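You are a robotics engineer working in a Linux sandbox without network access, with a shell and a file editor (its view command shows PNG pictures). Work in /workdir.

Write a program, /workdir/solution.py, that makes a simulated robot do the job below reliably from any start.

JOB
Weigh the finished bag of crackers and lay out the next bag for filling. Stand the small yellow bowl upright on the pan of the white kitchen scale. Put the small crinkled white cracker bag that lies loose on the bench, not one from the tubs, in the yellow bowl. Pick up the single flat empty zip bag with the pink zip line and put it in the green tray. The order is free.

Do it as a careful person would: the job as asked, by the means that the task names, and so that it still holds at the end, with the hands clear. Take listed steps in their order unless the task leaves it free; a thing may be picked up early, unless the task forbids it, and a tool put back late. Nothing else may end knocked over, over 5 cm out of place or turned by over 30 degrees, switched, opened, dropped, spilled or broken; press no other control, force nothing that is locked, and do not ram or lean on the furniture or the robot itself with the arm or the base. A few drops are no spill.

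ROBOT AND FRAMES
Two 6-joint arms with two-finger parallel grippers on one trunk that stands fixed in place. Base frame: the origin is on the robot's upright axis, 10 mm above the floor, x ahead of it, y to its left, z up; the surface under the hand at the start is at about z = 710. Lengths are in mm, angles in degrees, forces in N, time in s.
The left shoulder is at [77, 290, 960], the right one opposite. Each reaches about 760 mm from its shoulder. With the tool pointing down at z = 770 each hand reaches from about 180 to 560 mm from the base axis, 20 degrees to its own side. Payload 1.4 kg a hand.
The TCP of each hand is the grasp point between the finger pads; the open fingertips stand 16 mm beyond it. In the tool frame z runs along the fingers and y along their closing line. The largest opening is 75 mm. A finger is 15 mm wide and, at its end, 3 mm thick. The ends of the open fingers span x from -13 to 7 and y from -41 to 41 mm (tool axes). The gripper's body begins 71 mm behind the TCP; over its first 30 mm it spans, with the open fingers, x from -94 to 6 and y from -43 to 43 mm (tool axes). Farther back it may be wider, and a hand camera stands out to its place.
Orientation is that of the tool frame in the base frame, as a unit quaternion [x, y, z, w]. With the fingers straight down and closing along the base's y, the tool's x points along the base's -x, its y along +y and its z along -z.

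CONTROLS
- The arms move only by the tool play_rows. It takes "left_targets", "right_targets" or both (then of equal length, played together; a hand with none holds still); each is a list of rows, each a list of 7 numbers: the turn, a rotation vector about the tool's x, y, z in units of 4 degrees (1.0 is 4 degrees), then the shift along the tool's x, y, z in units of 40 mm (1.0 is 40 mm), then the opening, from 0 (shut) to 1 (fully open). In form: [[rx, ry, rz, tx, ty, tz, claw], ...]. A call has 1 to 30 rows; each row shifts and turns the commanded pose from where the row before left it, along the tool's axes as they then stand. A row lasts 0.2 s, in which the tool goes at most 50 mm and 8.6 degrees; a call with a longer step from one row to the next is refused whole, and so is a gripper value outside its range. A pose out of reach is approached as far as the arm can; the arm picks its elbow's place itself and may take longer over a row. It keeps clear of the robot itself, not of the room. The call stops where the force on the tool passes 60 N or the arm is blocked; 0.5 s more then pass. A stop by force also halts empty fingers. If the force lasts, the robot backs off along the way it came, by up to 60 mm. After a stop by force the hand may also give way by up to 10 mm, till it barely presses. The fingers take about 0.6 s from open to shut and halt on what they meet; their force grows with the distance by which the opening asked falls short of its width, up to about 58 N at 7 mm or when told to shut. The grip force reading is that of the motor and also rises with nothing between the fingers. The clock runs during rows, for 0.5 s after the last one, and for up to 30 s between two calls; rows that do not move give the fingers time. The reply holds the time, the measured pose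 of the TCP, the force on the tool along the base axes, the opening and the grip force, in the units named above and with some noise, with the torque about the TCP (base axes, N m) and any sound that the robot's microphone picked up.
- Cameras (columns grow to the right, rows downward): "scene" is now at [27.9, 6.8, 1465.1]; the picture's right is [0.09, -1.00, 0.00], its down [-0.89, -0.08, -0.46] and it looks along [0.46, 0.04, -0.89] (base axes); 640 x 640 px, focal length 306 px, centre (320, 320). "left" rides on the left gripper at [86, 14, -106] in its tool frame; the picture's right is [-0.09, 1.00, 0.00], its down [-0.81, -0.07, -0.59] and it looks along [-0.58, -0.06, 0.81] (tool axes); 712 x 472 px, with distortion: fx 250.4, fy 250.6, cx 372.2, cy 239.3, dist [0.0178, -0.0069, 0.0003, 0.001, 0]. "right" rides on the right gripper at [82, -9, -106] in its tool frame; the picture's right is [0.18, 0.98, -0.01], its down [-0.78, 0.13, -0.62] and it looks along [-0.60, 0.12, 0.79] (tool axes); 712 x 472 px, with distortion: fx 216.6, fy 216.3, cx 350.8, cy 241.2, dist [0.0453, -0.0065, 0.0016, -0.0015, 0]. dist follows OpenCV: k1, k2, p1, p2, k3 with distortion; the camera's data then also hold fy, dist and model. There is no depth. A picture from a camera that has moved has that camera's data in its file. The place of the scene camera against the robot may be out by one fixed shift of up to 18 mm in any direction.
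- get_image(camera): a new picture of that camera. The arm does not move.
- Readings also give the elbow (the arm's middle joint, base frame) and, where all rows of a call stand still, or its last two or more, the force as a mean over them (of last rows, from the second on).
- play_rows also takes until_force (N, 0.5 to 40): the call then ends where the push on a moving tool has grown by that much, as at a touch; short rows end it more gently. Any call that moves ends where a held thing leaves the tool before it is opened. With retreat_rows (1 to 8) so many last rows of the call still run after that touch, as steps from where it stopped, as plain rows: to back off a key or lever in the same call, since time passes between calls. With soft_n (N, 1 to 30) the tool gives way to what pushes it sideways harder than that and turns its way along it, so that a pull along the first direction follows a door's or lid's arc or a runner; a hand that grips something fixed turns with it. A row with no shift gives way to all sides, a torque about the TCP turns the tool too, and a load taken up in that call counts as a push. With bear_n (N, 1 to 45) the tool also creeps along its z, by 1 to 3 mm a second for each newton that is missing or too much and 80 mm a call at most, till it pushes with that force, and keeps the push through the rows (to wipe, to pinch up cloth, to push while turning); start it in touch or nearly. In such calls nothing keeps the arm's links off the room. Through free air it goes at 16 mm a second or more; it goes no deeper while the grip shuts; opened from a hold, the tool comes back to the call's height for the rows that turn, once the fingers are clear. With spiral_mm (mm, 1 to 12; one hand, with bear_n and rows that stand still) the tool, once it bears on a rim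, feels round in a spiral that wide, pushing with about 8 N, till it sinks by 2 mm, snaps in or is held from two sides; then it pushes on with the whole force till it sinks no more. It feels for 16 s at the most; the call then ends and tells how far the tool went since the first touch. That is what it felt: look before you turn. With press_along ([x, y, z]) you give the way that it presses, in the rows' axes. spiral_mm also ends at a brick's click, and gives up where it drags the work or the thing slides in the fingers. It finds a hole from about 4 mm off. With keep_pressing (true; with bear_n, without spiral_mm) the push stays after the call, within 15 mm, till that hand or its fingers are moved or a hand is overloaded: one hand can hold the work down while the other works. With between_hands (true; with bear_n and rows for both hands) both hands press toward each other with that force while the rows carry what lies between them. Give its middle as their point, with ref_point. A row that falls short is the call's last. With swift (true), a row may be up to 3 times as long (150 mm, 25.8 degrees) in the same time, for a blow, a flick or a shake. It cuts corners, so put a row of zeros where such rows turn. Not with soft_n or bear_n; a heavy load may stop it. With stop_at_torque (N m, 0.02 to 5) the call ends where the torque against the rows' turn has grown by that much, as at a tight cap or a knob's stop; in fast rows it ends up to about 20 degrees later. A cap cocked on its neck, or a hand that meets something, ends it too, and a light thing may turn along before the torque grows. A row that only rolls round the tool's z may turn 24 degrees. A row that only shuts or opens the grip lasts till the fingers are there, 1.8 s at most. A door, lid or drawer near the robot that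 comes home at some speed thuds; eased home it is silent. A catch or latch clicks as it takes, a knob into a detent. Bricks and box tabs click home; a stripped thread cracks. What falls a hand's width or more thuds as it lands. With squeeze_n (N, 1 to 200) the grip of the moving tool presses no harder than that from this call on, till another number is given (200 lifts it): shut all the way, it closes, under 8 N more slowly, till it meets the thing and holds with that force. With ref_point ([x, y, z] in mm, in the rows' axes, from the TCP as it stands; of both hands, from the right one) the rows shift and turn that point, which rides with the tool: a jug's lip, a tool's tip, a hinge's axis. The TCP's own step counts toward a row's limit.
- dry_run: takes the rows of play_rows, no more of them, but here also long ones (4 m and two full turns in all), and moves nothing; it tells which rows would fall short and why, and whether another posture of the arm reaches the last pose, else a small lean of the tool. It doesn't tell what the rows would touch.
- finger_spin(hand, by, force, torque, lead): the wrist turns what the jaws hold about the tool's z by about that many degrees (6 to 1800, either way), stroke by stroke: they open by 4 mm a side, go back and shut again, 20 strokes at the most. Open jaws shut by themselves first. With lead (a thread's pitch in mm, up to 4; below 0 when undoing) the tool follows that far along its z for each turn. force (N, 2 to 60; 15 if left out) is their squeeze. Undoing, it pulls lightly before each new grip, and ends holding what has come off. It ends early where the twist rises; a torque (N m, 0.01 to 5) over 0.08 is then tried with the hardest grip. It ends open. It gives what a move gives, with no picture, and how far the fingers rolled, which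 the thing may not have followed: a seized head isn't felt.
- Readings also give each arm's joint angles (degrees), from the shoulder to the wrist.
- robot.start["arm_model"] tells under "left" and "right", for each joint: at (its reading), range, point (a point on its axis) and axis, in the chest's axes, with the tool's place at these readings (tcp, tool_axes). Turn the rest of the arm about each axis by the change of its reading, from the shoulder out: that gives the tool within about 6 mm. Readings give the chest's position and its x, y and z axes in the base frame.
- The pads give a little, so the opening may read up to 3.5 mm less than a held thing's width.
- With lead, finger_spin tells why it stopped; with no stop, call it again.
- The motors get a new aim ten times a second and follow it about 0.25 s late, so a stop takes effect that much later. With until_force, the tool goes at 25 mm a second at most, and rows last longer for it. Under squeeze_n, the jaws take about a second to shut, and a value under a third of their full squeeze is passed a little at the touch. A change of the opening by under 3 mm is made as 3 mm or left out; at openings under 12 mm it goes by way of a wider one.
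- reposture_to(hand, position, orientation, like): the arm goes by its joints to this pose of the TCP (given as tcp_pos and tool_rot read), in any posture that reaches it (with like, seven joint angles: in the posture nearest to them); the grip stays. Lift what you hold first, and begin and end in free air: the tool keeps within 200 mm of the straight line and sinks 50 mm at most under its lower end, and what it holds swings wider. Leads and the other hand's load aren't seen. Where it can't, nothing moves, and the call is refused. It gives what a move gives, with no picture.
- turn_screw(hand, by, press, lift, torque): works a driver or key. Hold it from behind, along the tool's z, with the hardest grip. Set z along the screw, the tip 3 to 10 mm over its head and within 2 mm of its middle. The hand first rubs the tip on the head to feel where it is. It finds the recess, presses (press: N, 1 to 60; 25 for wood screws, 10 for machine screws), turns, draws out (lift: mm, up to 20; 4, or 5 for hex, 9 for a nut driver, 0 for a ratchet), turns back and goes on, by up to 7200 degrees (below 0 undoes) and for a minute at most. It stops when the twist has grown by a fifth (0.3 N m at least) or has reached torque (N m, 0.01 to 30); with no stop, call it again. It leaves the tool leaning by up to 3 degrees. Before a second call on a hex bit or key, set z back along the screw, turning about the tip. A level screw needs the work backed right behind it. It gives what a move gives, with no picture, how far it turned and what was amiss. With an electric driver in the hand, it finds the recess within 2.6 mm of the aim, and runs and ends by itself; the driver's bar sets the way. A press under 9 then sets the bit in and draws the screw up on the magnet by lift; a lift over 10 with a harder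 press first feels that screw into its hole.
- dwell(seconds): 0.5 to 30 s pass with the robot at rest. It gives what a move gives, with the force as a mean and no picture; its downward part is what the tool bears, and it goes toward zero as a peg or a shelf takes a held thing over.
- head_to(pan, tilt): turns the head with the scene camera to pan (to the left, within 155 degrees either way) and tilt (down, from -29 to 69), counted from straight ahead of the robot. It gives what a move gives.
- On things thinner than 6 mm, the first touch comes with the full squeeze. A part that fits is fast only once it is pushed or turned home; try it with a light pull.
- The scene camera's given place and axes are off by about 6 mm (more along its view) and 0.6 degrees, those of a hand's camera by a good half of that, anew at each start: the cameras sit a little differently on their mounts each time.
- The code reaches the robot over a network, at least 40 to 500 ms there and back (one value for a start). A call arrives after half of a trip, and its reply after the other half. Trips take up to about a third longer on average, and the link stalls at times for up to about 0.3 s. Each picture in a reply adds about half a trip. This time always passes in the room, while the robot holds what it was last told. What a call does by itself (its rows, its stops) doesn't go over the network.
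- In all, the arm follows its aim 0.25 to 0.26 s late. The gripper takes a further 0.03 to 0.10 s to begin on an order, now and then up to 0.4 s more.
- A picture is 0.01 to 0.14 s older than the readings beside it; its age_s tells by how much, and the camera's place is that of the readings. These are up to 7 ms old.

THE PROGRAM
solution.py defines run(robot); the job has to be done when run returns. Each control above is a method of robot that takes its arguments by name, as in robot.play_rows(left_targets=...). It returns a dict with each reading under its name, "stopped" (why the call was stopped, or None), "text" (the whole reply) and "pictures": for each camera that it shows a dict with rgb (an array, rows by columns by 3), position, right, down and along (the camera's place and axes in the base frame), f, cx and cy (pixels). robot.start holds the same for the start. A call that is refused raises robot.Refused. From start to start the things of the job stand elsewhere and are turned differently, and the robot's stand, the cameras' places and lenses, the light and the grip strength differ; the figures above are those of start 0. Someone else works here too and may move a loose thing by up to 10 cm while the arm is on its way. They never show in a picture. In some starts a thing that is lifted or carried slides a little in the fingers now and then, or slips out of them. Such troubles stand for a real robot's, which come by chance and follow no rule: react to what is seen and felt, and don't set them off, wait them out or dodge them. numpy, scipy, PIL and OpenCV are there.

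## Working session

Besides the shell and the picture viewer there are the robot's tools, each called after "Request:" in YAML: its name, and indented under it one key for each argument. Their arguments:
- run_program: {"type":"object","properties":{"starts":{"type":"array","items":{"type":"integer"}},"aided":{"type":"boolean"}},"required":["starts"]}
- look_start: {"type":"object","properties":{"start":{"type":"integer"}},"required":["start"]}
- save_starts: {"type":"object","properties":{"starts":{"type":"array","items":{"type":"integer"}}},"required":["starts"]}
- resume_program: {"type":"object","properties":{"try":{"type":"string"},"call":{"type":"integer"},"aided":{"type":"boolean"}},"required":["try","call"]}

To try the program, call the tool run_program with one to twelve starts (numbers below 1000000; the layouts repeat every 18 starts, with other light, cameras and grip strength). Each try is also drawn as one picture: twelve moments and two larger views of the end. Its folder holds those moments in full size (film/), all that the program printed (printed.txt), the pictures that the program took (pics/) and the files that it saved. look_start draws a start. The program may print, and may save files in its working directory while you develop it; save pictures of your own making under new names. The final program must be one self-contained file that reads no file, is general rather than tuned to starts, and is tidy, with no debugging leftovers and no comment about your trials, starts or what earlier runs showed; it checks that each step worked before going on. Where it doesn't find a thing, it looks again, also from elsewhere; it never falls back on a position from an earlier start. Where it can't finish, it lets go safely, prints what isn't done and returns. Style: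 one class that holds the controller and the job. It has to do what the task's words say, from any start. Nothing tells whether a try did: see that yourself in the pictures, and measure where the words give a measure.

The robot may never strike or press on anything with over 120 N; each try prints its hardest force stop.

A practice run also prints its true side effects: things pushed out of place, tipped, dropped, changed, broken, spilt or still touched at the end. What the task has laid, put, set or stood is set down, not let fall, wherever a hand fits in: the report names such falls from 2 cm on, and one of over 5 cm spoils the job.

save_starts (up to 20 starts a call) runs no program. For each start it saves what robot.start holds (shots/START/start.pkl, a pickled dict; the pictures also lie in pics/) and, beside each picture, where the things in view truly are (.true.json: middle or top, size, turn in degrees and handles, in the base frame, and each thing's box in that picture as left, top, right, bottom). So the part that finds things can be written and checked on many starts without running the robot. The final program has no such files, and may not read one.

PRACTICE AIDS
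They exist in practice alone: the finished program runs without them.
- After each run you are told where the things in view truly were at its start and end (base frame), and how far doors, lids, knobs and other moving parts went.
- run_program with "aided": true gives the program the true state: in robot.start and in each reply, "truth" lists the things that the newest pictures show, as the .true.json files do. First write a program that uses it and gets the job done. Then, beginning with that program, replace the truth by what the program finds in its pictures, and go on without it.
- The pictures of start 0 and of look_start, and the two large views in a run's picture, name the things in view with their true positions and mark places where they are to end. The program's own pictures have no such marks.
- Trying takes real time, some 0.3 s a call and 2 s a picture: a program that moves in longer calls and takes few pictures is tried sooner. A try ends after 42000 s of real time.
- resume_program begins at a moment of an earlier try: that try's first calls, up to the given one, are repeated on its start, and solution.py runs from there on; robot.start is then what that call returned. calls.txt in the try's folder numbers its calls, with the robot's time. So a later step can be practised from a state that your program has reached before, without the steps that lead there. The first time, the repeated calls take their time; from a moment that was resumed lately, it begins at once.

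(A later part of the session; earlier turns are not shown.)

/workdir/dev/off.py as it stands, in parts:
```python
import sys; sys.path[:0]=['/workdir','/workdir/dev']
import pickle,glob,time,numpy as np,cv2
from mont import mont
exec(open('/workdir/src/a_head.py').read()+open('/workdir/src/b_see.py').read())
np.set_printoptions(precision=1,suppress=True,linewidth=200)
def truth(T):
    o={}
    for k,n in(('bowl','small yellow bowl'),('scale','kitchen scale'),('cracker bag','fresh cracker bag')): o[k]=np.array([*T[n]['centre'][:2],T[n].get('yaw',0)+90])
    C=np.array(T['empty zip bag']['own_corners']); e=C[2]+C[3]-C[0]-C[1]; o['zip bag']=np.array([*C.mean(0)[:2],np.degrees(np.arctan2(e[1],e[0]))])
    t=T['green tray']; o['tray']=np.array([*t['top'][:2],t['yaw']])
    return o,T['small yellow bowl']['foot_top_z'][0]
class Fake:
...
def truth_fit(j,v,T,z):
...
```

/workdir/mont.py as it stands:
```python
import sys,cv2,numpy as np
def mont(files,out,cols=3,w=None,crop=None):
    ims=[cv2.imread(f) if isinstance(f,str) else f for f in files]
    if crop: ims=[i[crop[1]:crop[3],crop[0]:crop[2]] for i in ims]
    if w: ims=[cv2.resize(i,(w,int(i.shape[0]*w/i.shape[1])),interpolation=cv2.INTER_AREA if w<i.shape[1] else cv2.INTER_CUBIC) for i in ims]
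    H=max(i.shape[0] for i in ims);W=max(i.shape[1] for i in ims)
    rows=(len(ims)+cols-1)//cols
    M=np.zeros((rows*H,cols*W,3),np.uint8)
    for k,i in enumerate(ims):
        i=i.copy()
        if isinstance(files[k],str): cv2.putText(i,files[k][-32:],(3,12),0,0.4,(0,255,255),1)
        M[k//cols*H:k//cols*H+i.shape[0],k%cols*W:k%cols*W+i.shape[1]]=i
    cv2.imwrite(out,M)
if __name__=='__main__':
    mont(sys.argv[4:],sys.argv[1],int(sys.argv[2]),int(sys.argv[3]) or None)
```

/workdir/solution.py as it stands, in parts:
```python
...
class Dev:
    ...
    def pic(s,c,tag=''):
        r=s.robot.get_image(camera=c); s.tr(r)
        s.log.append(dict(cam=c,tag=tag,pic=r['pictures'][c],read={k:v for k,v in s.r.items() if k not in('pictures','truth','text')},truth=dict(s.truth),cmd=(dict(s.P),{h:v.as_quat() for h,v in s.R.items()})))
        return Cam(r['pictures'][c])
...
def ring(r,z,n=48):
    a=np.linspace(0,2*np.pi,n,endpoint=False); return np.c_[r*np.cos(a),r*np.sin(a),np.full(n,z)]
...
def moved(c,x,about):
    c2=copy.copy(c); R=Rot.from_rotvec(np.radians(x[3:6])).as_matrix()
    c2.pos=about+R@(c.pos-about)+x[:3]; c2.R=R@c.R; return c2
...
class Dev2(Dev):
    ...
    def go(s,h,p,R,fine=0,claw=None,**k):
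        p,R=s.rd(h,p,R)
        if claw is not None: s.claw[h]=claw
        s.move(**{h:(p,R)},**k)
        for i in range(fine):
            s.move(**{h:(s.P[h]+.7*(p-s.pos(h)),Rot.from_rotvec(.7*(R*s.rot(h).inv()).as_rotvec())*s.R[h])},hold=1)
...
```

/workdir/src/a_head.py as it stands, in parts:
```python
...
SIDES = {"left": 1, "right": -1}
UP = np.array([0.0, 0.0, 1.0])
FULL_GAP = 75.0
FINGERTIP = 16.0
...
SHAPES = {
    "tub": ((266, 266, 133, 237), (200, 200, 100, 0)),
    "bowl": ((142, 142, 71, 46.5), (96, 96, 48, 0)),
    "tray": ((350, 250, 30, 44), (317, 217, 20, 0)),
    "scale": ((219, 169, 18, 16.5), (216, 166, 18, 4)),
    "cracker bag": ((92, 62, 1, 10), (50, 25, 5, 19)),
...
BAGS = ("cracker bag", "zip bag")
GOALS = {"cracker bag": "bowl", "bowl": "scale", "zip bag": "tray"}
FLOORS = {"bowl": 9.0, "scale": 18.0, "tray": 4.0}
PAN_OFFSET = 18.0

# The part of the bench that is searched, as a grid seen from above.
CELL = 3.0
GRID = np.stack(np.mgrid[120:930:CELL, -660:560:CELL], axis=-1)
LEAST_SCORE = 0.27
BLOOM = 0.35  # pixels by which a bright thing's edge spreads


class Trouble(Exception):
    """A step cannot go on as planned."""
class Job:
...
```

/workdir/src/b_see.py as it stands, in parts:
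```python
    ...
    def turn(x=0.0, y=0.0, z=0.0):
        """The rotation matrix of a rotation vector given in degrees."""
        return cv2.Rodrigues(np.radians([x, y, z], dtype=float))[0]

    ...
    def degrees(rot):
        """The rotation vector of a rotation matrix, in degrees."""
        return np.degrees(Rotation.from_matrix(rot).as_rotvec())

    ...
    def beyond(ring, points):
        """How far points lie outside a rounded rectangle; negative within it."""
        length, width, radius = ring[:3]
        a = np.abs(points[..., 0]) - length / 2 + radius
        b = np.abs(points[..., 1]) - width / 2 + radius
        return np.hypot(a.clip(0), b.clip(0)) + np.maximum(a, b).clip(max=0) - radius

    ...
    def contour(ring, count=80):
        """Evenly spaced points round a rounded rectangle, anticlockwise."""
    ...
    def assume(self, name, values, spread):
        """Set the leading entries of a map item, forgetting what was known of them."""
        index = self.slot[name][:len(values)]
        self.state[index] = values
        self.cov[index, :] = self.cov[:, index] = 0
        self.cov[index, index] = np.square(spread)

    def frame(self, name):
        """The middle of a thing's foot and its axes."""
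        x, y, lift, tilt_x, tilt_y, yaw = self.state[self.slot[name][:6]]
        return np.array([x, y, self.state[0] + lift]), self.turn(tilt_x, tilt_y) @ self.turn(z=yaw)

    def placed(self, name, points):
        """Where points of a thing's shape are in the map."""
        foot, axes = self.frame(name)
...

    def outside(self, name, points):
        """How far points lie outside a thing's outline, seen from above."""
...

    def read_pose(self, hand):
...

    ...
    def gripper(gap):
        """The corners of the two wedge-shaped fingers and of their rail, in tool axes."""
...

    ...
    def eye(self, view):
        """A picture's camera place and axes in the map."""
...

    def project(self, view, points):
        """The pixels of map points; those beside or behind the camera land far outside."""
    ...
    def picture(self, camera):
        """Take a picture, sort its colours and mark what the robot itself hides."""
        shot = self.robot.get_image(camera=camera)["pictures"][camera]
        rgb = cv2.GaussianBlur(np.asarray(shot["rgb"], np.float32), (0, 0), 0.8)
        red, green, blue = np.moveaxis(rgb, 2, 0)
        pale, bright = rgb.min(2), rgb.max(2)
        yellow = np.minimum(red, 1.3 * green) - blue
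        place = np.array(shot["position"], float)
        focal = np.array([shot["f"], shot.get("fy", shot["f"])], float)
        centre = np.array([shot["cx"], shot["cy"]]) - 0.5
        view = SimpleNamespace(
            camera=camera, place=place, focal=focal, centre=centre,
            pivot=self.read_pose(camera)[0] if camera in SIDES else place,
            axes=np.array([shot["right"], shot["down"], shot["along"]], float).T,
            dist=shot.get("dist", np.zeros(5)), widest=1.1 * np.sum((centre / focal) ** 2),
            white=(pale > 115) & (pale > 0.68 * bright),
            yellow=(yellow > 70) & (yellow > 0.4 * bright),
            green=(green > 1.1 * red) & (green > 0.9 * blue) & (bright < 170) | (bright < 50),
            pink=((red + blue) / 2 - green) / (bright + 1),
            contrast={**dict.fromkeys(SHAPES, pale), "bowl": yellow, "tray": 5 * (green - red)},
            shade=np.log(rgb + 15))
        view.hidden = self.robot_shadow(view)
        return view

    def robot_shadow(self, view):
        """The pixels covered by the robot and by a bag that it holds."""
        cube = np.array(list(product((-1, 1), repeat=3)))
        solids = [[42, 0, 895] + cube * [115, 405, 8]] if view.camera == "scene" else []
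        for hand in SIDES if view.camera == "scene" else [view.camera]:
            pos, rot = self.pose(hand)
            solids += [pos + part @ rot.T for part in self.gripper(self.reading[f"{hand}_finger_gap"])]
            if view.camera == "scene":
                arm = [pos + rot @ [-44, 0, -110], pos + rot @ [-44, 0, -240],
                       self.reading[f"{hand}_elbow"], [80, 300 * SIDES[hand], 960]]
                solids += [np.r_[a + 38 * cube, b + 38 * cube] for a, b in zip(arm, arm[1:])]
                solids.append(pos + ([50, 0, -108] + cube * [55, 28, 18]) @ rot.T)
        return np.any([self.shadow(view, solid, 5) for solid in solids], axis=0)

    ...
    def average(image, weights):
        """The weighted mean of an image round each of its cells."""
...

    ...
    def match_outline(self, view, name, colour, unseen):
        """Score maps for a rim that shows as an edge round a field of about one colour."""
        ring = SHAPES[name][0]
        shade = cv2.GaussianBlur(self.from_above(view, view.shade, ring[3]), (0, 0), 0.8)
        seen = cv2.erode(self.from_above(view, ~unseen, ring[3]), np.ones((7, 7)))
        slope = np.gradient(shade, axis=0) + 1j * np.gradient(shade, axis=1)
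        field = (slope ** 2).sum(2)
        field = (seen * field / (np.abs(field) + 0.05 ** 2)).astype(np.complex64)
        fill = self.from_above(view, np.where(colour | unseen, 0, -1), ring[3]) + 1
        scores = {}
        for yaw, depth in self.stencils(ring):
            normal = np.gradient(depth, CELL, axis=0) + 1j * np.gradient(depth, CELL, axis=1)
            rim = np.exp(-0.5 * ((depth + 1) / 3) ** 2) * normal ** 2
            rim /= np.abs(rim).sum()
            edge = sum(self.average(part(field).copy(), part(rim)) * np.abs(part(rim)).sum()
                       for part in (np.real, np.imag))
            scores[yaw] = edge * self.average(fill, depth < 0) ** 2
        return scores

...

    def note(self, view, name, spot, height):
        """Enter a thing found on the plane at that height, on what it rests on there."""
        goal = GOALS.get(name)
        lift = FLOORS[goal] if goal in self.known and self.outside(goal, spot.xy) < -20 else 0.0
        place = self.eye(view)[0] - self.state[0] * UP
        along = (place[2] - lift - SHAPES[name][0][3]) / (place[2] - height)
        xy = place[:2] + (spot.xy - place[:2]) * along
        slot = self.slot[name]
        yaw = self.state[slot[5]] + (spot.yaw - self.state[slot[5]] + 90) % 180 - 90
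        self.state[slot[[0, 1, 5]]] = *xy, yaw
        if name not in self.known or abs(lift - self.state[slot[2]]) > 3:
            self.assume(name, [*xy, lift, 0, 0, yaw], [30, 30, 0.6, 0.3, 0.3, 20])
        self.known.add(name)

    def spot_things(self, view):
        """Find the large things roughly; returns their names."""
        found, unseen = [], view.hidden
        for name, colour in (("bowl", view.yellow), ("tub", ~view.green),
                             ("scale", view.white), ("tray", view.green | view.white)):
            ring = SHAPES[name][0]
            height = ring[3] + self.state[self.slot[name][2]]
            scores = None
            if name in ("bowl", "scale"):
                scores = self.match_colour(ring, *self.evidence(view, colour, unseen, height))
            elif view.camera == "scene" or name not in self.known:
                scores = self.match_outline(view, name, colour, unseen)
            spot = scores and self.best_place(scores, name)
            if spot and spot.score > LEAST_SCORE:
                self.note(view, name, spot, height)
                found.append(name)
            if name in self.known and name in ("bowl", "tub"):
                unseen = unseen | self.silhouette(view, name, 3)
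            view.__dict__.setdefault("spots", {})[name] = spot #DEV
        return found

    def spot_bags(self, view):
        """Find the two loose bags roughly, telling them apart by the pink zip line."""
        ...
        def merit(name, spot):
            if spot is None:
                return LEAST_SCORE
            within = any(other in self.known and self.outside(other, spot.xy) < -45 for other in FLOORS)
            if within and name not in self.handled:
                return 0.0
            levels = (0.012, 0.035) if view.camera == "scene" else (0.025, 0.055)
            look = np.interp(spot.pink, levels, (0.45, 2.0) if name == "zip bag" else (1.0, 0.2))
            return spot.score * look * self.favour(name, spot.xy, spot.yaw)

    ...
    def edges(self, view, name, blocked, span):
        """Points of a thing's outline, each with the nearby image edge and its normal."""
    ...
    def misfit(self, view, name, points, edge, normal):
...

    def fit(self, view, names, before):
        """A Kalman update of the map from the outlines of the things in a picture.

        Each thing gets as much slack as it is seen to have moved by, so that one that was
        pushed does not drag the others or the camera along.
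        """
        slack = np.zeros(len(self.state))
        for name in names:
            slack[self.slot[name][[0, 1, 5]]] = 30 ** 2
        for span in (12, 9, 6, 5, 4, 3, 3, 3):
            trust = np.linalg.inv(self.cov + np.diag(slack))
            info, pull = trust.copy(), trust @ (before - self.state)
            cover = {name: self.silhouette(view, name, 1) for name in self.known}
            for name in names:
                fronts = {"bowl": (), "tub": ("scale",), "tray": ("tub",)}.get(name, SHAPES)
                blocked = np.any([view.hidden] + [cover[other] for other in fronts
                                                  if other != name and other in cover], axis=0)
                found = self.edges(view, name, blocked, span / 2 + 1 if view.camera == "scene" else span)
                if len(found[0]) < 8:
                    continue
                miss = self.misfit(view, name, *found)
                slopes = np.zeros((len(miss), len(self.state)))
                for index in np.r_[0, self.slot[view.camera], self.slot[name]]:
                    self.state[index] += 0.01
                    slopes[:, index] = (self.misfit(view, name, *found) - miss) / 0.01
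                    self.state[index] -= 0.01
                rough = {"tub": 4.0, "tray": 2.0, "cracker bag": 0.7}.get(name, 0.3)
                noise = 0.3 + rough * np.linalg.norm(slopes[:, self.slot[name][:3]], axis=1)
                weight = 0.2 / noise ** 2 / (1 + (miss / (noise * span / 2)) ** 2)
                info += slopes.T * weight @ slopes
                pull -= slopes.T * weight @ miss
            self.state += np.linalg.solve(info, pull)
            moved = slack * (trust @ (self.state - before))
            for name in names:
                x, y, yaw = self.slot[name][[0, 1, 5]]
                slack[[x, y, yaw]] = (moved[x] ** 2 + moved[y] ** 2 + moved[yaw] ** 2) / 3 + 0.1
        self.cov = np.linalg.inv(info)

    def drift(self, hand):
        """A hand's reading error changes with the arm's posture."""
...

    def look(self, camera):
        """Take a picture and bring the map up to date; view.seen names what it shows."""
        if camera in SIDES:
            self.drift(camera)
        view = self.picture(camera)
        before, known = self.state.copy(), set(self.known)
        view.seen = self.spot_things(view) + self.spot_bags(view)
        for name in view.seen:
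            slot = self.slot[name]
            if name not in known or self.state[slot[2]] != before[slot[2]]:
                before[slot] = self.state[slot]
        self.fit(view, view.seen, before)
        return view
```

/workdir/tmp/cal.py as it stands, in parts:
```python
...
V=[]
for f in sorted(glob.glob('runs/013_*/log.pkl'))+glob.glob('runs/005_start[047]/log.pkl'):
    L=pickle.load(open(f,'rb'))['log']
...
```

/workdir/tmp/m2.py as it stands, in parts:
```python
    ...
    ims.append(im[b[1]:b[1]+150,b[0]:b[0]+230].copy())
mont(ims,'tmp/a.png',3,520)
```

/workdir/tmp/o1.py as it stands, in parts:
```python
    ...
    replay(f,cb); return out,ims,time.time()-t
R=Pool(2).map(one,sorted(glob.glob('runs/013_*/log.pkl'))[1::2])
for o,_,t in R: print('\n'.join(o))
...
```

```bash
cd /workdir && cat > tmp/cal2.py <<'E'
import sys; sys.path[:0]=['/workdir/dev']
from off import *
res={}; ims=[]
for f in sorted(glob.glob('runs/013_*/log.pkl')):
    L=pickle.load(open(f,'rb'))['log']; e=L[0]; r=Fake(L); r.e=e; j=Job(r); j.reading=e['read']; T,z=truth(L[-1]['truth'])
    v=j.look('scene'); k=truth_fit(j,v,T,z)
    rgb=cv2.GaussianBlur(e['pic']['rgb'].astype(np.float32),(0,0),.8); R,G,B=np.moveaxis(rgb,2,0)
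    k.state[k.slot['tray'][5]]=(k.state[k.slot['tray'][5]]+90)%180-90
    for nm,c in(('g-r',5*(G-R)),('g-.7r',4*(G-.7*R)),('g-.5r',3*(G-.5*R)),('g',2*G.clip(0,90))):
        v.contrast['tray']=c; fo=k.edges(v,'tray',v.hidden,4); m=k.misfit(v,'tray',*fo); p=fo[0]
        res.setdefault(nm,[]).append([np.median(m[s]) if s.sum()>2 else np.nan for s in(p[:,0]<-170,p[:,0]>170,p[:,1]<-120,p[:,1]>120)]+[len(m)])
    for n in('bowl','scale','cracker bag','zip bag'):
        res.setdefault(n,[]).append([np.median(k.misfit(v,n,*k.edges(v,n,v.hidden,3)))*10])
    X,Y=np.mgrid[-200:200,-150:150]; u=k.project(v,k.placed('tray',np.dstack([X,Y,X*0+44]))).astype(np.float32)
    im=cv2.remap(e['pic']['rgb'][:,:,::-1],u,None,cv2.INTER_CUBIC); im=(255*(im/255.)**.6).astype(np.uint8)
    for p in k.contour(SHAPES['tray'][0]): cv2.circle(im,(int(p[1]+150),int(p[0]+200)),1,(0,0,255),-1)
    ims.append(im)
for n,a in res.items(): print(n,np.nanmean(a,0),np.nanstd(a,0))
mont(ims[:10],'tmp/a.png',5,300)
E
python3 tmp/cal2.py
```

```text
g-r [ 2.5  0.4 -0.2  0.3 72.9] [0.9 0.4 0.2 0.3 3.5]
g-.7r [ 0.4  0.4 -0.1  0.4 74.5] [0.3 0.4 0.2 0.2 3.2]
g-.5r [ 0.4  0.5 -0.1  0.4 73.8] [0.3 0.4 0.2 0.2 3.4]
g [ 0.2  0.5 -0.1  0.4 72.2] [0.3 0.4 0.2 0.2 4. ]
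bowl [0.7] [1.2]
scale [0.2] [0.5]
cracker bag [0.4] [0.9]
zip bag [1.3] [1.]
```

View /workdir/tmp/a.png

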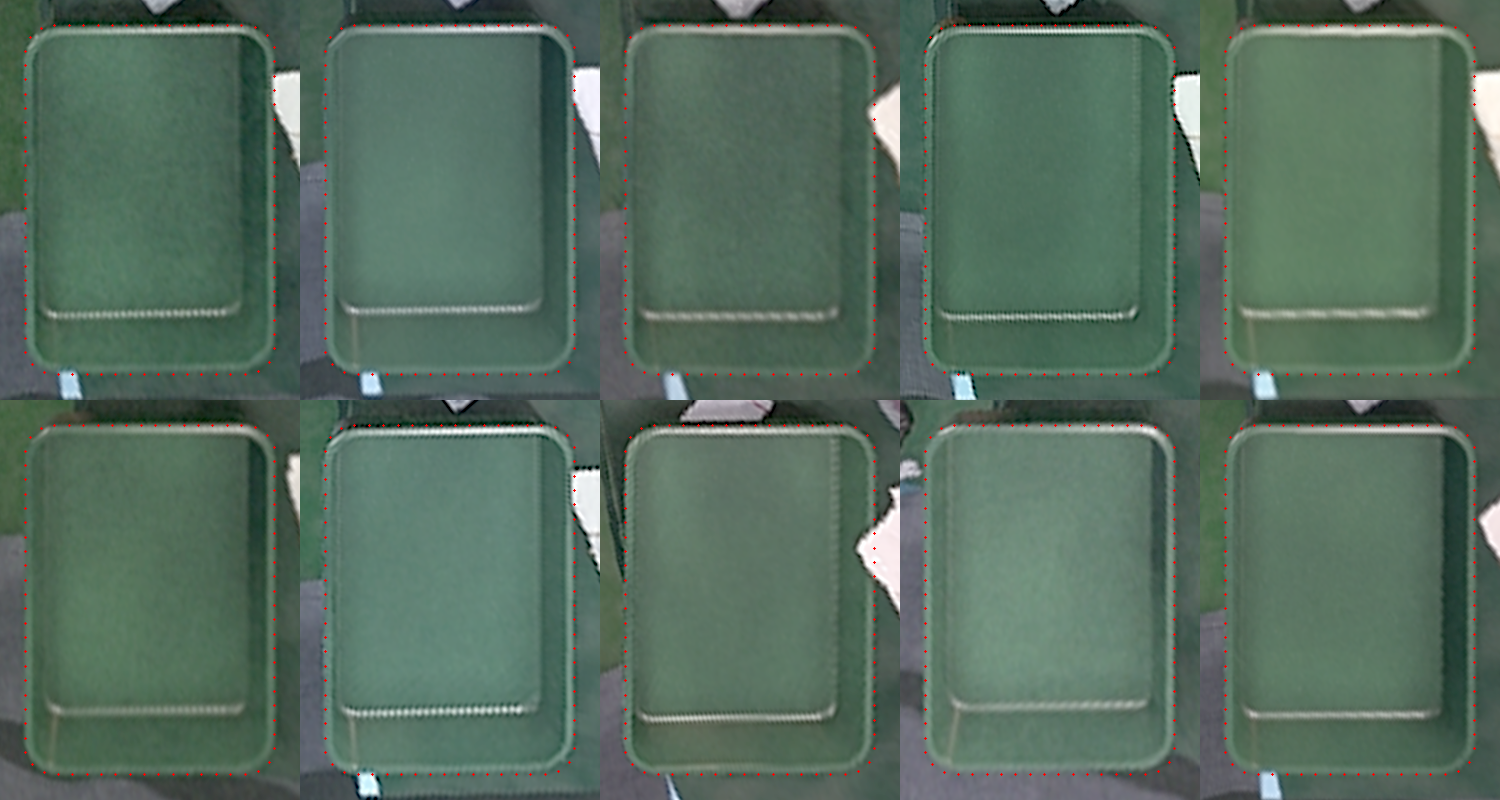

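```bash
cd /workdir && python3 - <<'E'
a=open('src/a_head.py').read()
a=a.replace('((350, 250, 30, 44), (317, 217, 20, 0))','((349, 249, 38, 44), (317, 217, 22, 0))')
a=a.replace("PAN_OFFSET = 18.0\n",'''PAN_OFFSET = 18.0

# The opening with which a thing is approached, and the one at which it is let go.
TAKE_GAP = {"cracker bag": 75.0, "bowl": 32.0, "zip bag": 32.0}
DROP_GAP = {"cracker bag": 64.0, "bowl": 32.0, "zip bag": 45.0}
# The room that the hand must keep from a thing, and the room that it would like.
ROOM = {"tub": (12, 45), "tray": (4, 22), "scale": (2, 8), "bowl": (-15, 10), "cracker bag": (-20, 3)}
''')
open('src/a_head.py','w').write(a)
s=open('src/b_see.py').read()
s=s.replace('5 * (green - red)','4 * (green - 0.7 * red)').replace('{"tub": 4.0, "tray": 2.0,','{"tub": 10.0, "tray": 3.0,')
s=s.replace("self.average(fill, depth < 0) ** 2","self.average(fill, depth < -40) ** 2")
s=s.replace('''            if view.camera == "scene":
                arm =''','''            if self.load and self.load.hand == hand and self.load.name in BAGS:
                solids.append(pos + ([0, 0, 14] + cube * [52, 46, 16]) @ rot.T)
            if view.camera == "scene":
                arm =''')
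i=s.index('    def note'); k=s.index('    def spot_things')
s=s[:i]+'''    def rest_height(self, name, xy):
        """How high over the bench a thing lies at that place."""
        if self.load and self.load.name == name:
            return self.state[self.slot[name][2]]
        goal = GOALS.get(name)
        if goal in self.known and self.outside(goal, xy) < -20:
            return self.state[self.slot[goal][2]] + FLOORS[goal]
        return 0.0

    def note(self, view, name, spot, height):
        """Enter a thing that was found on the plane at that height."""
        lift = self.rest_height(name, spot.xy)
        place = self.eye(view)[0] - self.state[0] * UP
        along = (place[2] - lift - SHAPES[name][0][3]) / (place[2] - height)
        xy = place[:2] + (spot.xy - place[:2]) * along
        slot = self.slot[name]
        yaw = self.state[slot[5]] + (spot.yaw - self.state[slot[5]] + 90) % 180 - 90
        self.state[slot[[0, 1, 5]]] = *xy, yaw
        loose = name in BAGS and name in self.handled
        if name not in self.known or loose or abs(lift - self.state[slot[2]]) > 3:
            self.assume(name, [*xy, lift, 0, 0, yaw], [30, 30, 0.6, 0.3, 0.3, 20])
            view.before[slot] = self.state[slot]
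        self.known.add(name)

'''+s[k:]
s=s.replace('''            if within and name not in self.handled:
''','''            if (within and name not in self.handled) or (self.load and self.load.name == name):
''')
s=s.replace("def fit(self, view, names, before)","def fit(self, view, names)").replace("(before - self.state)","(view.before - self.state)").replace("(self.state - before)","(self.state - view.before)")
i=s.index('    def look')
s=s[:i]+'''    def find_display(self, view):
        """Turn the scale's x toward the end with its display and button."""
        strip = np.array(list(product(range(72, 96, 3), range(-64, 65, 4), [17])), float)
        shades = []
        for end in (1, -1):
            pixels = self.project(view, self.placed("scale", strip * [end, 1, 1])).T[::-1]
            free = map_coordinates((view.hidden | view.yellow).view(np.uint8), pixels, order=0, cval=1) == 0
            if free.mean() < 0.7:
                return
            shades.append(np.percentile(map_coordinates(view.contrast["scale"], pixels, order=1)[free], 15))
        if shades[1] < 0.93 * shades[0]:
            self.state[self.slot["scale"][5]] += 180

    def look(self, camera):
        """Take a picture and bring the map up to date; view.seen names what it shows."""
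        if camera in SIDES:
            self.drift(camera)
        if self.load and self.load.name == "bowl":
            foot, axes = self.held_frame()
            tilts = np.degrees(np.arcsin([-axes[1, 2], axes[0, 2]]))
            self.assume("bowl", [*(foot - self.state[0] * UP), *tilts], [15, 15, 15, 10, 10])
        view = self.picture(camera)
        view.before = self.state.copy()
        view.seen = self.spot_things(view) + self.spot_bags(view)
        self.fit(view, [name for name in view.seen
                        if name not in BAGS or self.state[self.slot[name][2]] < 3])
        if "scale" in view.seen and "bowl" not in self.handled:
            self.find_display(view)
        return view

'''
open('src/b_see.py','w').write(s)
E
cat > src/c_move.py <<'E'
    # ------------------------------------------------------------------ moving

    def tool(self, yaw, pitch=0.0, roll=0.0):
        """Fingers down, turned by yaw, leaning sideways by roll and pointing ahead by pitch."""
        return self.turn(z=yaw) @ self.turn(y=180) @ self.turn(x=roll) @ self.turn(y=-pitch)

    def rows(self, hand, poses, step):
        """The rows that take a hand from where it is through these poses of the map."""
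        pos, rot = self.read_pose(hand)
        error = self.state[self.slot[hand]]
        rows = []
        for goal_pos, goal_rot in poses:
            shift = goal_pos - error[:3] - pos
            twist = self.degrees(rot.T @ self.turn(*error[3:]).T @ goal_rot)
            count = 1 + int(max(np.linalg.norm(shift), 5 * np.linalg.norm(twist)) / step)
            for _ in range(count):
                row = [*twist / count / 4, *shift @ rot / count / 40, self.gap[hand] / FULL_GAP]
                rows.append([float(value) for value in row])
                rot = rot @ self.turn(*twist / count)
            pos = pos + shift
        return rows

    def play(self, hand, rows, **options):
        for first in range(0, len(rows), 30):
            self.reading = self.robot.play_rows(**{f"{hand}_targets": rows[first:first + 30]}, **options)
            if self.reading["stopped"]:
                raise Trouble(f"the {hand} hand stopped: {self.reading['stopped']}")

    def move(self, hand, pos, rot, step=30.0, within=8.0):
        """Go straight to a pose, and make up for the soft joints' lag till it is that near."""
        for _ in range(5):
            self.play(hand, self.rows(hand, [(pos, rot)], step))
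            here, axes = self.pose(hand)
            if max(np.linalg.norm(pos - here), 2 * np.linalg.norm(self.degrees(rot @ axes.T))) < within:
                return
        if np.linalg.norm(pos - here) > within + 12:
            raise Trouble(f"the {hand} hand does not get to its pose")

    def nudge(self, hand, shift, step=5.0):
        """Shift the commanded pose once; returns how far the tool followed."""
        pos, rot = self.pose(hand)
        self.play(hand, self.rows(hand, [(pos + shift, rot)], step))
        return self.pose(hand)[0] - pos

    def rise(self, hand, height, step=15.0):
        """Go straight up, if need be, to that height over the bench."""
        pos, rot = self.pose(hand)
        if pos[2] < self.state[0] + height - 8:
            self.move(hand, np.r_[pos[:2], self.state[0] + height], rot, step)

    def fingers(self, hand, gap, stages=1, **options):
        gaps = [*np.linspace(self.gap[hand], gap, stages + 1)[1:], gap]
        self.gap[hand] = gap
        self.play(hand, [[0, 0, 0, 0, 0, 0, float(g) / FULL_GAP] for g in gaps], **options)

    def between(self, start, end, count):
        """Evenly spaced poses on the straight way from one pose to another."""
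        twist = self.degrees(end[1] @ start[1].T)
        return [(start[0] + part * (end[0] - start[0]), self.turn(*part * twist) @ start[1])
                for part in np.arange(1, count + 1) / count]

    def route(self, hand, pos, rot):
        """The poses by which a hand gets to a pose, drawn back from the tub where it must be."""
        start, end = self.pose(hand), (pos, rot)
        middle, half = self.between(start, end, 2)[0]
        for back in (0, 40, 80, 120):
            via = (middle - [back, 0, 0], half)
            way = [start] + self.between(start, via, 6) + self.between(via, end, 6)
            room = self.room(hand, *map(np.array, zip(*way)), self.gap[hand]).get("tub")
            if room is None or room.min() >= min(30, room[0] - 2, room[-1] - 2):
                break
        return [via, end] if back else [end]

    def travel(self, hand, pos, rot, within=8.0):
        for pose in self.route(hand, pos, rot):
            self.move(hand, *pose, within=within)

    def park(self, hand):
        """Take a hand up and out to its side, clear of the work and of the head's view."""
        rest = np.array([250.0, 450.0 * SIDES[hand], 1000.0])
        if np.linalg.norm(self.pose(hand)[0] - rest) > 60:
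            self.rise(hand, 105)
            self.travel(hand, rest, self.tool(0), within=40)

    # ---------------------------------------------------------------- planning

    def wrist(self, hand, pos, rot):
        """For tool poses: the wrist motor's place and way, the arm's stretch and the hand's twist."""
        centre = pos + rot @ [-44, 0, -166]
        out = (centre - [60, 300 * SIDES[hand], 0]) * [1, 1, 0]
        out /= np.linalg.norm(out, axis=1)[:, None]
        side = np.cross(UP, out)
        motor = np.cross(rot[:, :, 2], side)
        motor /= np.linalg.norm(motor, axis=1)[:, None]
        shoulder = [60, 300 * SIDES[hand], 960] + 20 * out
        stretch = np.linalg.norm(centre + 74 * np.cross(motor, side) - shoulder, axis=1)
        twist = np.degrees(np.arccos(np.sum(-motor * rot[:, :, 0], axis=1).clip(-1, 1)))
        return centre, motor, stretch, twist

    def room(self, hand, pos, rot, gap):
        """For tool poses: the least distance from hand, wrist and camera to each thing."""
        part = np.linspace(0, 1, 12)[:, None, None]
        points = [(solid[:4] + part * (solid[4:] - solid[:4])).reshape(-1, 3) for solid in self.gripper(gap)]
        balls = np.array([(-44, 0, z, 36) for z in range(-120, -261, -20)] + [(85, 0, -108, 34)])
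        local = np.concatenate(points + [balls[:, :3]])
        centre, motor = self.wrist(hand, pos, rot)[:2]
        world = np.concatenate([pos[:, None] + local @ rot.transpose(0, 2, 1), (centre + 72 * motor)[:, None]], 1)
        radius = np.r_[np.zeros(len(local) - len(balls)), balls[:, 3], 36]
        rooms = {}
        for name in self.known & set(ROOM):
            foot, axes = self.frame(name)
            at = (world - foot) @ axes
            low, high = sorted(SHAPES[name], key=lambda ring: ring[3])
            level = ((at[..., 2] - low[3]) / (high[3] - low[3])).clip(0, 1)
            beside = (1 - level) * self.beyond(low, at) + level * self.beyond(high, at)
            if name in ("bowl", "tray"):
                beside = np.where(self.outside(name, pos)[:, None] < -20, -beside - 5, beside)
            over = at[..., 2] - high[3]
            apart = np.hypot(beside.clip(0), over.clip(0)) + np.maximum(beside, over).clip(max=0)
            rooms[name] = (apart - radius).min(1)
        return rooms

    def strain(self, hand, name, pos, rot, gap):
        """For tool poses at a thing: a cost for tight room and reach, infinite past their limits."""
        stretch, twist = self.wrist(hand, pos, rot)[2:]
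        stretch = np.maximum(stretch, self.wrist(hand, pos + HOVER * UP, rot)[2])
        cost = ((stretch - 460).clip(0) / 25) ** 2 + ((230 - stretch).clip(0) / 25) ** 2 + (twist / 75) ** 4
        cost[(stretch > 508) | (twist > 108)] = np.inf
        for other, room in self.room(hand, pos, rot, gap).items():
            if other != name and not (name == "bowl" and other == "cracker bag"):
                least, liked = ROOM[other]
                cost += np.where(room < least, np.inf, 8 * ((liked - room).clip(0) / (liked - least)) ** 2)
        return cost

    def grips(self, name):
        """The ways to hold a thing: a cost, and the tool's place and axes in the thing's frame."""
        if name == "cracker bag":
            for flip, skew, pitch, roll, along in product(
                    (0, 180), (0, -8, 8), (0, 12, 24, 34), (0, -9, 9), (0, -15, 15)):
                cost = abs(skew) / 4 + abs(roll) / 3 + abs(along) / 10 + ((pitch - 12) / 18) ** 2
                yield cost, [along, 0, FINGERTIP + 5 + abs(roll) / 2], self.tool(flip + skew, pitch, roll)
        elif name == "bowl":
            for bearing, side, pitch in product(range(0, 360, 15), (1, -1), (0, 12, 24)):
                out = self.turn(z=bearing)[:, 0]
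                cost = (pitch / 16) ** 2
                if "cracker bag" in self.known:
                    cost += max(8 - self.outside("cracker bag", self.placed("bowl", 42 * out)), 0) / 4
                yield cost, 63 * out + 40 * UP, self.tool(bearing - 90 * side, pitch, 30 * side)
        else:
            for along, across, yaw, pitch in product(
                    (0, -11, 11, -22, 22), (0, -10, 10, -19, 19), (90, 270, 70, 110, 250, 290), (5, 15, 25, 35)):
                cost = (along / 16) ** 2 + (across / 12) ** 2 + abs(yaw % 180 - 90) / 15 + ((pitch - 12) / 15) ** 2
                rot = self.tool(yaw, pitch)
                yield cost, [along, across, 1] - rot @ [5, 0, FINGERTIP], rot

    def pan(self):
        return self.placed("scale", np.array([-PAN_OFFSET, 0, FLOORS["scale"]]))

    def endings(self, name):
        """The ways that a thing may come to lie at its goal: costs, feet and axes."""
        if name == "bowl":
            feet, leans = [(0, self.pan())], [0]
        elif name == "cracker bag":
            feet, leans = [(0, self.placed("bowl", FLOORS["bowl"] * UP))], [0, -12, 12]
        else:
            spots = [self.placed("tray", np.array([x, y, FLOORS["tray"] + 3]))
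                     for x, y in product((-80, -50, 0, 50, 80), (-35, 0, 35))]
            feet, leans = [(np.linalg.norm(spot - self.frame("tray")[0]) / 80, spot) for spot in spots], [0]
        ways = [(cost + abs(lean) / 8, foot + abs(lean) / 3 * UP, self.turn(z=yaw) @ self.turn(y=lean))
                for (cost, foot), lean, yaw in product(feet, leans, range(0, 360, 15))]
        return tuple(map(np.array, zip(*ways)))

    def puts(self, grip, rot, endings):
        """The tool poses that set a gripped thing down, with their costs, coming from rot."""
        cost, feet, axes = endings
        pos, rots = feet + axes @ grip.offset, axes @ grip.axes
        swing = np.linalg.norm(self.degrees(rots @ rot.T), axis=1)
        pos, rots, cost = (array[swing < 150] for array in (pos, rots, cost + (swing / 70) ** 2))
        return cost + self.strain(grip.hand, grip.name, pos, rots, DROP_GAP[grip.name]), pos, rots

    def reaches(self, hand, poses):
        """Whether the robot itself says that the hand can go through these poses."""
        try:
            reply = self.robot.dry_run(**{f"{hand}_targets": self.rows(hand, poses, 120)})
        except self.robot.Refused:
            return False
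        return "fall short" not in reply["text"]

    def plan(self, name, hands):
        """The best grip by which one of these hands can both take a thing and set it down."""
        costs, offsets, turns = map(np.array, zip(*self.grips(name)))
        foot, axes = self.frame(name)
        pos, rots, endings = foot + offsets @ axes.T, axes @ turns, self.endings(name)
        plans = []
        for hand in hands:
            swing = np.linalg.norm(self.degrees(rots @ self.pose(hand)[1].T), axis=1)
            cost = costs + self.strain(hand, name, pos, rots, TAKE_GAP[name]) + swing.clip(max=30) / 30
            for k in np.argsort(cost):
                if not cost[k] < min([plan.cost + 1.5 for plan in plans], default=np.inf):
                    break
                grip = SimpleNamespace(hand=hand, name=name, offset=offsets[k], axes=turns[k])
                grip.cost = cost[k] + self.puts(grip, rots[k], endings)[0].min()
                if np.isfinite(grip.cost):
                    plans.append(grip)
        for grip in sorted(plans, key=lambda plan: plan.cost)[:25]:
            pos, rot = self.grip_pose(grip)
            if self.reaches(grip.hand, self.route(grip.hand, pos + HOVER * UP, rot) + [(pos, rot)]):
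                return grip
        raise Trouble(f"no hand has a clear way to take the {name} to the {GOALS[name]}")

    def grip_pose(self, grip):
        foot, axes = self.frame(grip.name)
        return foot + axes @ grip.offset, axes @ grip.axes

    def held_frame(self):
        pos, rot = self.pose(self.load.hand)
        axes = rot @ self.load.axes.T
        return pos - axes @ self.load.offset, axes

E
cat > src/d_job.py <<'E'
    # --------------------------------------------------------------- the steps

    def approach(self, name):
        """Bring an open hand to just over a thing, following it if it has been moved."""
        grip = self.plan(name, SIDES)
        hand = grip.hand
        self.gap[hand] = TAKE_GAP[name]
        heights = [HOVER, CLOSE]
        for _ in range(8):
            pos, rot = self.grip_pose(grip)
            self.travel(hand, pos + heights[0] * UP, rot, within=heights[0] / 8)
            if name not in self.look(hand).seen:
                raise Trouble(f"the {name} is not where it was")
            new_pos, new_rot = self.grip_pose(grip)
            cramped = np.isinf(self.strain(hand, name, new_pos[None], new_rot[None], self.gap[hand])[0])
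            if cramped or np.linalg.norm(new_pos - pos) > 14 or np.linalg.norm(self.degrees(new_rot @ rot.T)) > 8:
                self.rise(hand, HOVER + FINGERTIP)
                self.look("scene")
                grip, heights = self.plan(name, [hand]), [HOVER, CLOSE]
            elif heights.pop(0) == CLOSE:
                return grip
        raise Trouble(f"the {name} does not keep still")

    def pinch(self, hand):
        """Press both fingertips on the film, and gather it up between them."""
        for _ in range(3):
            if self.nudge(hand, -10 * UP)[2] > -6:
                break
        self.nudge(hand, -14 * UP)
        self.fingers(hand, 0, stages=5, squeeze_n=200)

    def take(self, name):
        grip = self.approach(name)
        hand = grip.hand
        pos, rot = self.grip_pose(grip)
        self.handled.add(name)
        self.move(hand, pos + (4 * UP if name == "zip bag" else 0), rot, step=8, within=2)
        self.load = grip
        if name == "cracker bag":
            self.fingers(hand, CRACKER_GAP, stages=3, squeeze_n=200)
        elif name == "bowl":
            self.fingers(hand, 0, squeeze_n=25)
        else:
            self.pinch(hand)
        if name in BAGS:
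            self.cov[self.slot[name][6:], self.slot[name][6:]] += 10 ** 2

    def check_load(self):
        """See that the thing is still in the fingers, and how the bowl now hangs there."""
        grip = self.load
        view = self.look(grip.hand)
        pos, rot = self.pose(grip.hand)
        if grip.name == "cracker bag":
            patch = np.array(list(product(range(-25, 1, 5), range(-15, 16, 5), [5])))
            pixels = self.project(view, pos + patch @ rot.T).T[::-1]
            held = map_coordinates(view.white.view(np.uint8), pixels, order=0).mean() > 0.4
        else:
            held = self.reading[f"{grip.hand}_finger_gap"] > 0.5
        if not held:
            raise Trouble(f"the {grip.name} is not in the fingers")
        if grip.name == "bowl" and "bowl" in view.seen:
            foot, axes = self.frame("bowl")
            grip.offset, grip.axes = (pos - foot) @ axes, axes.T @ rot

    def best_put(self):
        grip = self.load
        cost, pos, rots = self.puts(grip, self.pose(grip.hand)[1], self.endings(grip.name))
        for k in np.argsort(cost)[:12]:
            over = pos[k] + CARRY[grip.name] * UP
            if np.isfinite(cost[k]) and self.reaches(grip.hand, [(over, rots[k]), (pos[k], rots[k])]):
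                return pos[k], rots[k]
        raise Trouble(f"there is no clear way to the {GOALS[grip.name]}")

    def carry(self):
        """Take the load low over the bench to its goal, looking again on the way."""
        name, hand = self.load.name, self.load.hand
        pos, rot = self.best_put()
        self.rise(hand, pos[2] + CARRY[name] - self.state[0], step=10)
        for _ in range(12):
            self.look("scene")
            self.check_load()
            pos, rot = self.best_put()
            here, goal = self.pose(hand), self.route(hand, pos + CARRY[name] * UP, rot)[0]
            left = max(np.linalg.norm(pos[:2] - here[0][:2]), 2 * np.linalg.norm(self.degrees(rot @ here[1].T)))
            if left < 14:
                return pos, rot
            stop, turned = self.between(here, goal, 1 + int(left / 130))[0]
            self.move(hand, np.r_[stop[:2], goal[0][2]], turned, step=20, within=6)
        raise Trouble(f"the {GOALS[name]} does not keep still")

    def put(self, pos, rot):
        name, hand = self.load.name, self.load.hand
        self.move(hand, pos + CARRY[name] / 2 * UP, rot, step=10, within=5)
        self.move(hand, pos, rot, step=6, within=5)
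        self.release()

    def release(self):
        """Open the fingers and draw them back along themselves."""
        name, hand = self.load.name, self.load.hand
        foot, axes = self.held_frame()
        self.load = None
        yaw = np.degrees(np.arctan2(axes[1, 0], axes[0, 0]))
        self.assume(name, [*foot[:2], self.rest_height(name, foot), 0, 0, yaw], [15, 15, 1, 1, 1, 15])
        self.fingers(hand, DROP_GAP[name], stages=2)
        pos, rot = self.pose(hand)
        self.move(hand, pos - 30 * rot[:, 2] + 10 * UP, rot, step=8, within=15)

    def let_go(self):
        """Set down what a hand may still hold, where it is."""
        if self.load:
            name, hand = self.load.name, self.load.hand
            foot = self.held_frame()[0]
            pos, rot = self.pose(hand)
            drop = foot[2] - self.state[0] - self.rest_height(name, foot) - 2
            self.move(hand, pos - drop * UP, rot, step=8, within=10)
            self.release()

    # ----------------------------------------------------------------- the job

    def survey(self):
        """Look at the bench with the hands out of the way; returns what was seen."""
        for hand in SIDES:
            self.park(hand)
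        seen = set(self.look("scene").seen)
        for hand, x, y, yaw in (("right", 390, -150, 10), ("left", 370, 230, -10), ("right", 420, -320, -10)):
            if len(seen) == len(SHAPES):
                break
            self.gap[hand] = FULL_GAP
            self.travel(hand, np.array([x, y, self.state[0] + 250]), self.tool(yaw), within=30)
            seen.update(self.look(hand).seen)
            self.park(hand)
        return seen

    def in_place(self, name):
        foot = self.frame(name)[0]
        if name == "bowl":
            return np.linalg.norm(foot[:2] - self.pan()[:2]) < 22
        return self.outside(GOALS[name], foot) < -40

    def work(self):
        self.reading = self.robot.head_to(pan=0, tilt=64)
        tries = dict.fromkeys(GOALS, 0)
        while True:
            seen = self.survey()
            undone = [name for name in GOALS if not ({name, GOALS[name]} <= seen and self.in_place(name))]
            ready = [name for name in undone if {name, GOALS[name]} <= seen and tries[name] < 4]
            if not ready:
                break
            name = ready[0]
            tries[name] += 1
            try:
                self.take(name)
                self.put(*self.carry())
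            except Trouble as trouble:
                print(f"Trying again: {trouble}.")
                self.let_go()
        for name in undone:
            print(f"Not done: the {name} is not seen at the {GOALS[name]}.")


def run(robot):
    Job(robot).work()
E
sed -i 's/^LEAST_SCORE = /HOVER, CLOSE = 85.0, 28.0\nCARRY = {"cracker bag": 58.0, "bowl": 20.0, "zip bag": 60.0}\nCRACKER_GAP = 47.0\nLEAST_SCORE = /' src/a_head.py
cat > src/z_debug.py <<'E'


import pickle, time
np.set_printoptions(precision=1, suppress=True, linewidth=200)
TN = {'bowl': 'small yellow bowl', 'scale': 'kitchen scale', 'cracker bag': 'fresh cracker bag', 'zip bag': 'empty zip bag', 'tray': 'green tray'}
class Spy:
    def __init__(s, robot):
        s.r = robot; s.start = robot.start; s.Refused = robot.Refused; s.truth = {}; s.tr(robot.start); s.calls = 0
    def tr(s, r):
        for o in r.get('truth', []): s.truth[o['name']] = o
    def __getattr__(s, n):
        def f(**k):
            r = getattr(s.r, n)(**k); s.tr(r); s.last = r; s.calls += 1
            if n == 'dry_run' and 'short' in r['text']: print('   dry:', r['text'][:150])
            return r
        return f
class Dbg(Job):
    n = 0
    def __init__(s, r): super().__init__(r); s.log = []
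    def ypr(s, R):
        e = Rotation.from_matrix(R @ s.turn(y=180)).as_euler('ZXY', degrees=True); return np.array([e[0], -e[2], -e[1]]).round(0)
    def look(s, camera):
        import copy
        pre = {k: copy.deepcopy(v) for k, v in s.__dict__.items() if k not in ('robot', 'log', 'reading')}
        v = super().look(camera); pic = s.robot.last['pictures'][camera]
        s.log.append(dict(cam=camera, pic=pic, pre=pre, read={k: x for k, x in s.reading.items() if k not in ('pictures', 'truth', 'text')}, truth=dict(s.robot.truth)))
        im = pic['rgb'][:, :, ::-1].copy()
        cv2.drawContours(im, cv2.findContours(v.hidden.astype(np.uint8), cv2.RETR_LIST, cv2.CHAIN_APPROX_SIMPLE)[0], -1, (120, 60, 0), 1)
        for n in s.known:
            for u in s.project(v, s.placed(n, s.contour(SHAPES[n][0])))[::2]:
                cv2.circle(im, tuple(u.round().astype(int).tolist()), 1, ((0, 0, 255) if n != 'zip bag' else (255, 0, 0)) if n in v.seen else (0, 255, 255), -1)
        if camera == 'scene': im = cv2.resize(im[110:428, 80:560], (712, 472))
        cv2.putText(im, f'{s.n} {camera}', (3, 20), 0, .7, (0, 255, 255), 2); cv2.imwrite(f'v{s.n:03d}.jpg', im)
        t = f"{s.reading['time']:.0f} LOOK {s.n} {camera} z{s.state[0]:.0f} e{s.state[s.slot[camera]]}"
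        for n in v.seen:
            x = s.state[s.slot[n]]; t += f" {n[:2]}({x[0]:.0f},{x[1]:.0f},{x[5]:.0f}" + (f" h{x[2]:.0f} t{x[3]:.0f},{x[4]:.0f}" if abs(x[2:5]).max() > 2 else '') + ')'
        print(t); s.n += 1
        return v
    def move(s, hand, pos, rot, *a, **k):
        c = s.robot.calls
        try: super().move(hand, pos, rot, *a, **k)
        finally:
            p, R = s.pose(hand); print(f"  mv {hand[0]} {(pos - s.state[0] * UP).round(0)} {s.ypr(rot)} x{s.robot.calls - c} err {p - pos} {s.degrees(R @ rot.T)} F{np.round(s.reading[hand + '_wrist_force'])} g{s.reading[hand + '_finger_gap']}")
    def nudge(s, hand, shift, *a, **k):
        d = super().nudge(hand, shift, *a, **k); print('  nudge', shift, d, 'z', (s.pose(hand)[0][2] - s.state[0]).round(1), s.ypr(s.pose(hand)[1]), s.reading[hand + '_wrist_force']); return d
    def fingers(s, hand, gap, *a, **k):
        super().fingers(hand, gap, *a, **k); print('  fingers', gap, s.reading[hand + '_finger_gap'], s.reading[hand + '_grasp_force'])
    def plan(s, name, hands, *a, **k):
        t = time.time(); g = super().plan(name, hands, *a, **k); p, R = s.grip_pose(g)
        print(f'PLAN {name} {g.hand} cost {g.cost:.1f} off {g.offset} ypr {s.ypr(R)} loc {s.ypr(g.axes)}', {n[:2]: int(r[0]) for n, r in s.room(g.hand, p[None], R[None], TAKE_GAP[name]).items() if r[0] < 60}, f'{time.time() - t:.1f}s'); return g
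def run(robot):
    j = Dbg(Spy(robot))
    try: j.work()
    finally:
        print('END time', j.reading['time'], 'calls', j.robot.calls); pickle.dump(j.log, open('log.pkl', 'wb'))
E
cat > mk.sh <<'E'
#!/bin/sh
# sh mk.sh        -> debug build ; sh mk.sh final -> clean build ; sh mk.sh FILE -> debug + experiment
cd /workdir
if [ "$1" = final ]; then cat src/a_head.py src/b_see.py src/c_move.py src/d_job.py | grep -v '#DEV' > solution.py
else cat src/a_head.py src/b_see.py src/c_move.py src/d_job.py src/z_debug.py $1 > solution.py; fi
python3 -m py_compile solution.py
E
sed -i "s#^exec(.*#exec(''.join(open(f'/workdir/src/{n}.py').read() for n in('a_head','b_see','c_move','d_job')))#" dev/off.py
sh mk.sh; cat > tmp/p1.py <<'E'
import sys; sys.path[:0]=['/workdir/dev']
from off import *
def ypr(s,R): e = Rotation.from_matrix(R @ s.turn(y=180)).as_euler('ZXY', degrees=True); return np.array([e[0], -e[2], -e[1]]).round(0)
Job.reaches=lambda *a:True
for f in sorted(glob.glob('runs/013_*/log.pkl'))+glob.glob('runs/005_start[047]/log.pkl'):
    L=pickle.load(open(f,'rb'))['log']; e=L[0]; r=Fake(L); r.e=e; j=Job(r); j.reading=e['read']; v=j.look('scene'); t=time.time()
    s=f"{f[-10:-8]} {len(v.seen)} tub{v.spots['tub'].score:.2f} pan{j.pan()[:2]-j.frame('scale')[0][:2]}"
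    for n in GOALS:
        try: g=j.plan(n,SIDES); c,p,R=j.puts(g,j.grip_pose(g)[1],j.endings(n)); s+=f" |{g.hand[0]} {g.cost:.1f} {ypr(j,j.grip_pose(g)[1])}>{ypr(j,R[c.argmin()])[:2]}"
        except Trouble: s+=' |none'
    print(s.replace('. ',' ').replace('.]',']'),f'{time.time()-t:.1f}')
E
OMP_NUM_THREADS=1 python3 tmp/p1.py
```

```text
19 6 tub0.42 pan[-11.2  14.1] |l 1.7 [-78  24   0]>[-60  24] |l 1.0 [19  0 30]>[15  0] |r 4.5 [-12  25   0]>[-15  25] 0.8
20 6 tub0.40 pan[-11.1  14.2] |l 5.6 [-49  24   0]>[-45  24] |l 1.0 [-58   0 -30]>[-60   0] |r 5.0 [-11  35   0]>[-0 35] 0.5
21 6 tub0.44 pan[-13.3  12.2] |l 1.5 [-76  24   0]>[-75  24] |l 1.1 [-59  -0 -30]>[-60   0] |r 6.6 [-8 35  0]>[-0 35] 0.8
23 6 tub0.32 pan[-12.7  12.8] |l 0.5 [-1 12  0]>[-0 12] |l 1.0 [33  0 30]>[30  0] |r 4.9 [-12  25   0]>[-30  25] 1.1
26 6 tub0.43 pan[-13.2  12.2] |r 1.5 [28 24  0]>[30 24] |l 1.1 [18  0 30]>[30  0] |r 5.6 [-13  35   0]>[-0 35] 0.7
28 6 tub0.43 pan[-8.3 16 ] |l 1.3 [-38  12  -0]>[-45  12] |l 1.0 [ 5  0 30]>[15  0] |r 2.2 [-11  15   0]>[-15  15] 0.9
29 6 tub0.39 pan[-15.1   9.9] |l 1.0 [-34  12   0]>[-30  12] |l 1.0 [18  0 30]>[15  0] |r 6.3 [-4 25 -0]>[-15  25] 1.4
30 6 tub0.45 pan[-15.3   9.6] |r 0.8 [13 12 -0]>[30 12] |l 1.0 [ 1  0 30]>[-0  0] |r 13.3 [-25   5   0]>[-50   5] 0.3
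32 6 tub0.45 pan[-12.1  13.3] |l 1.8 [12 24  0]>[-0 24] |l 1.0 [-2 -0 30]>[-0  0] |r 1.8 [-9 15  0]>[-15  15] 0.9
33 6 tub0.49 pan[-12   13.5] |r 1.4 [86 12  0]>[75 12] |l 1.0 [ 0  0 30]>[15  0] |r 4.7 [-14  25   0]>[-15  25] 0.9
34 6 tub0.43 pan[-11.8  13.7] |r 1.0 [41 12 -0]>[45 12] |l 1.1 [19  0 30]>[30  0] |r 5.9 [-9 15  0]>[-0 15] 2.1
35 6 tub0.46 pan[-15.8   8.6] |l 1.4 [-49  12   0]>[-45  12] |l 1.0 [16  0 30]>[30  0] |r 7.0 [-4 35  0]>[-0 35] 1.0
t4 6 tub0.42 pan[-9.9 15.1] |r 1.5 [65 24 -0]>[60 24] |l 1.1 [19  0 30]>[30  0] |r 13.0 [-3 25  0]>[15 25] 1.0
t7 6 tub0.41 pan[-8.4 16 ] |l 3.9 [-25  24   0]>[-30  24] |l 1.0 [-58   0 -30]>[-60   0] |r 5.4 [-14  25   0]>[-30  25] 0.7
t0 6 tub0.48 pan[-13.6  11.7] |l 0.7 [-14  12   0]>[-15  12] |l 1.0 [ 5  0 30]>[-0  0] |r 3.2 [-6 25  0]>[-15  25] 1.3
```

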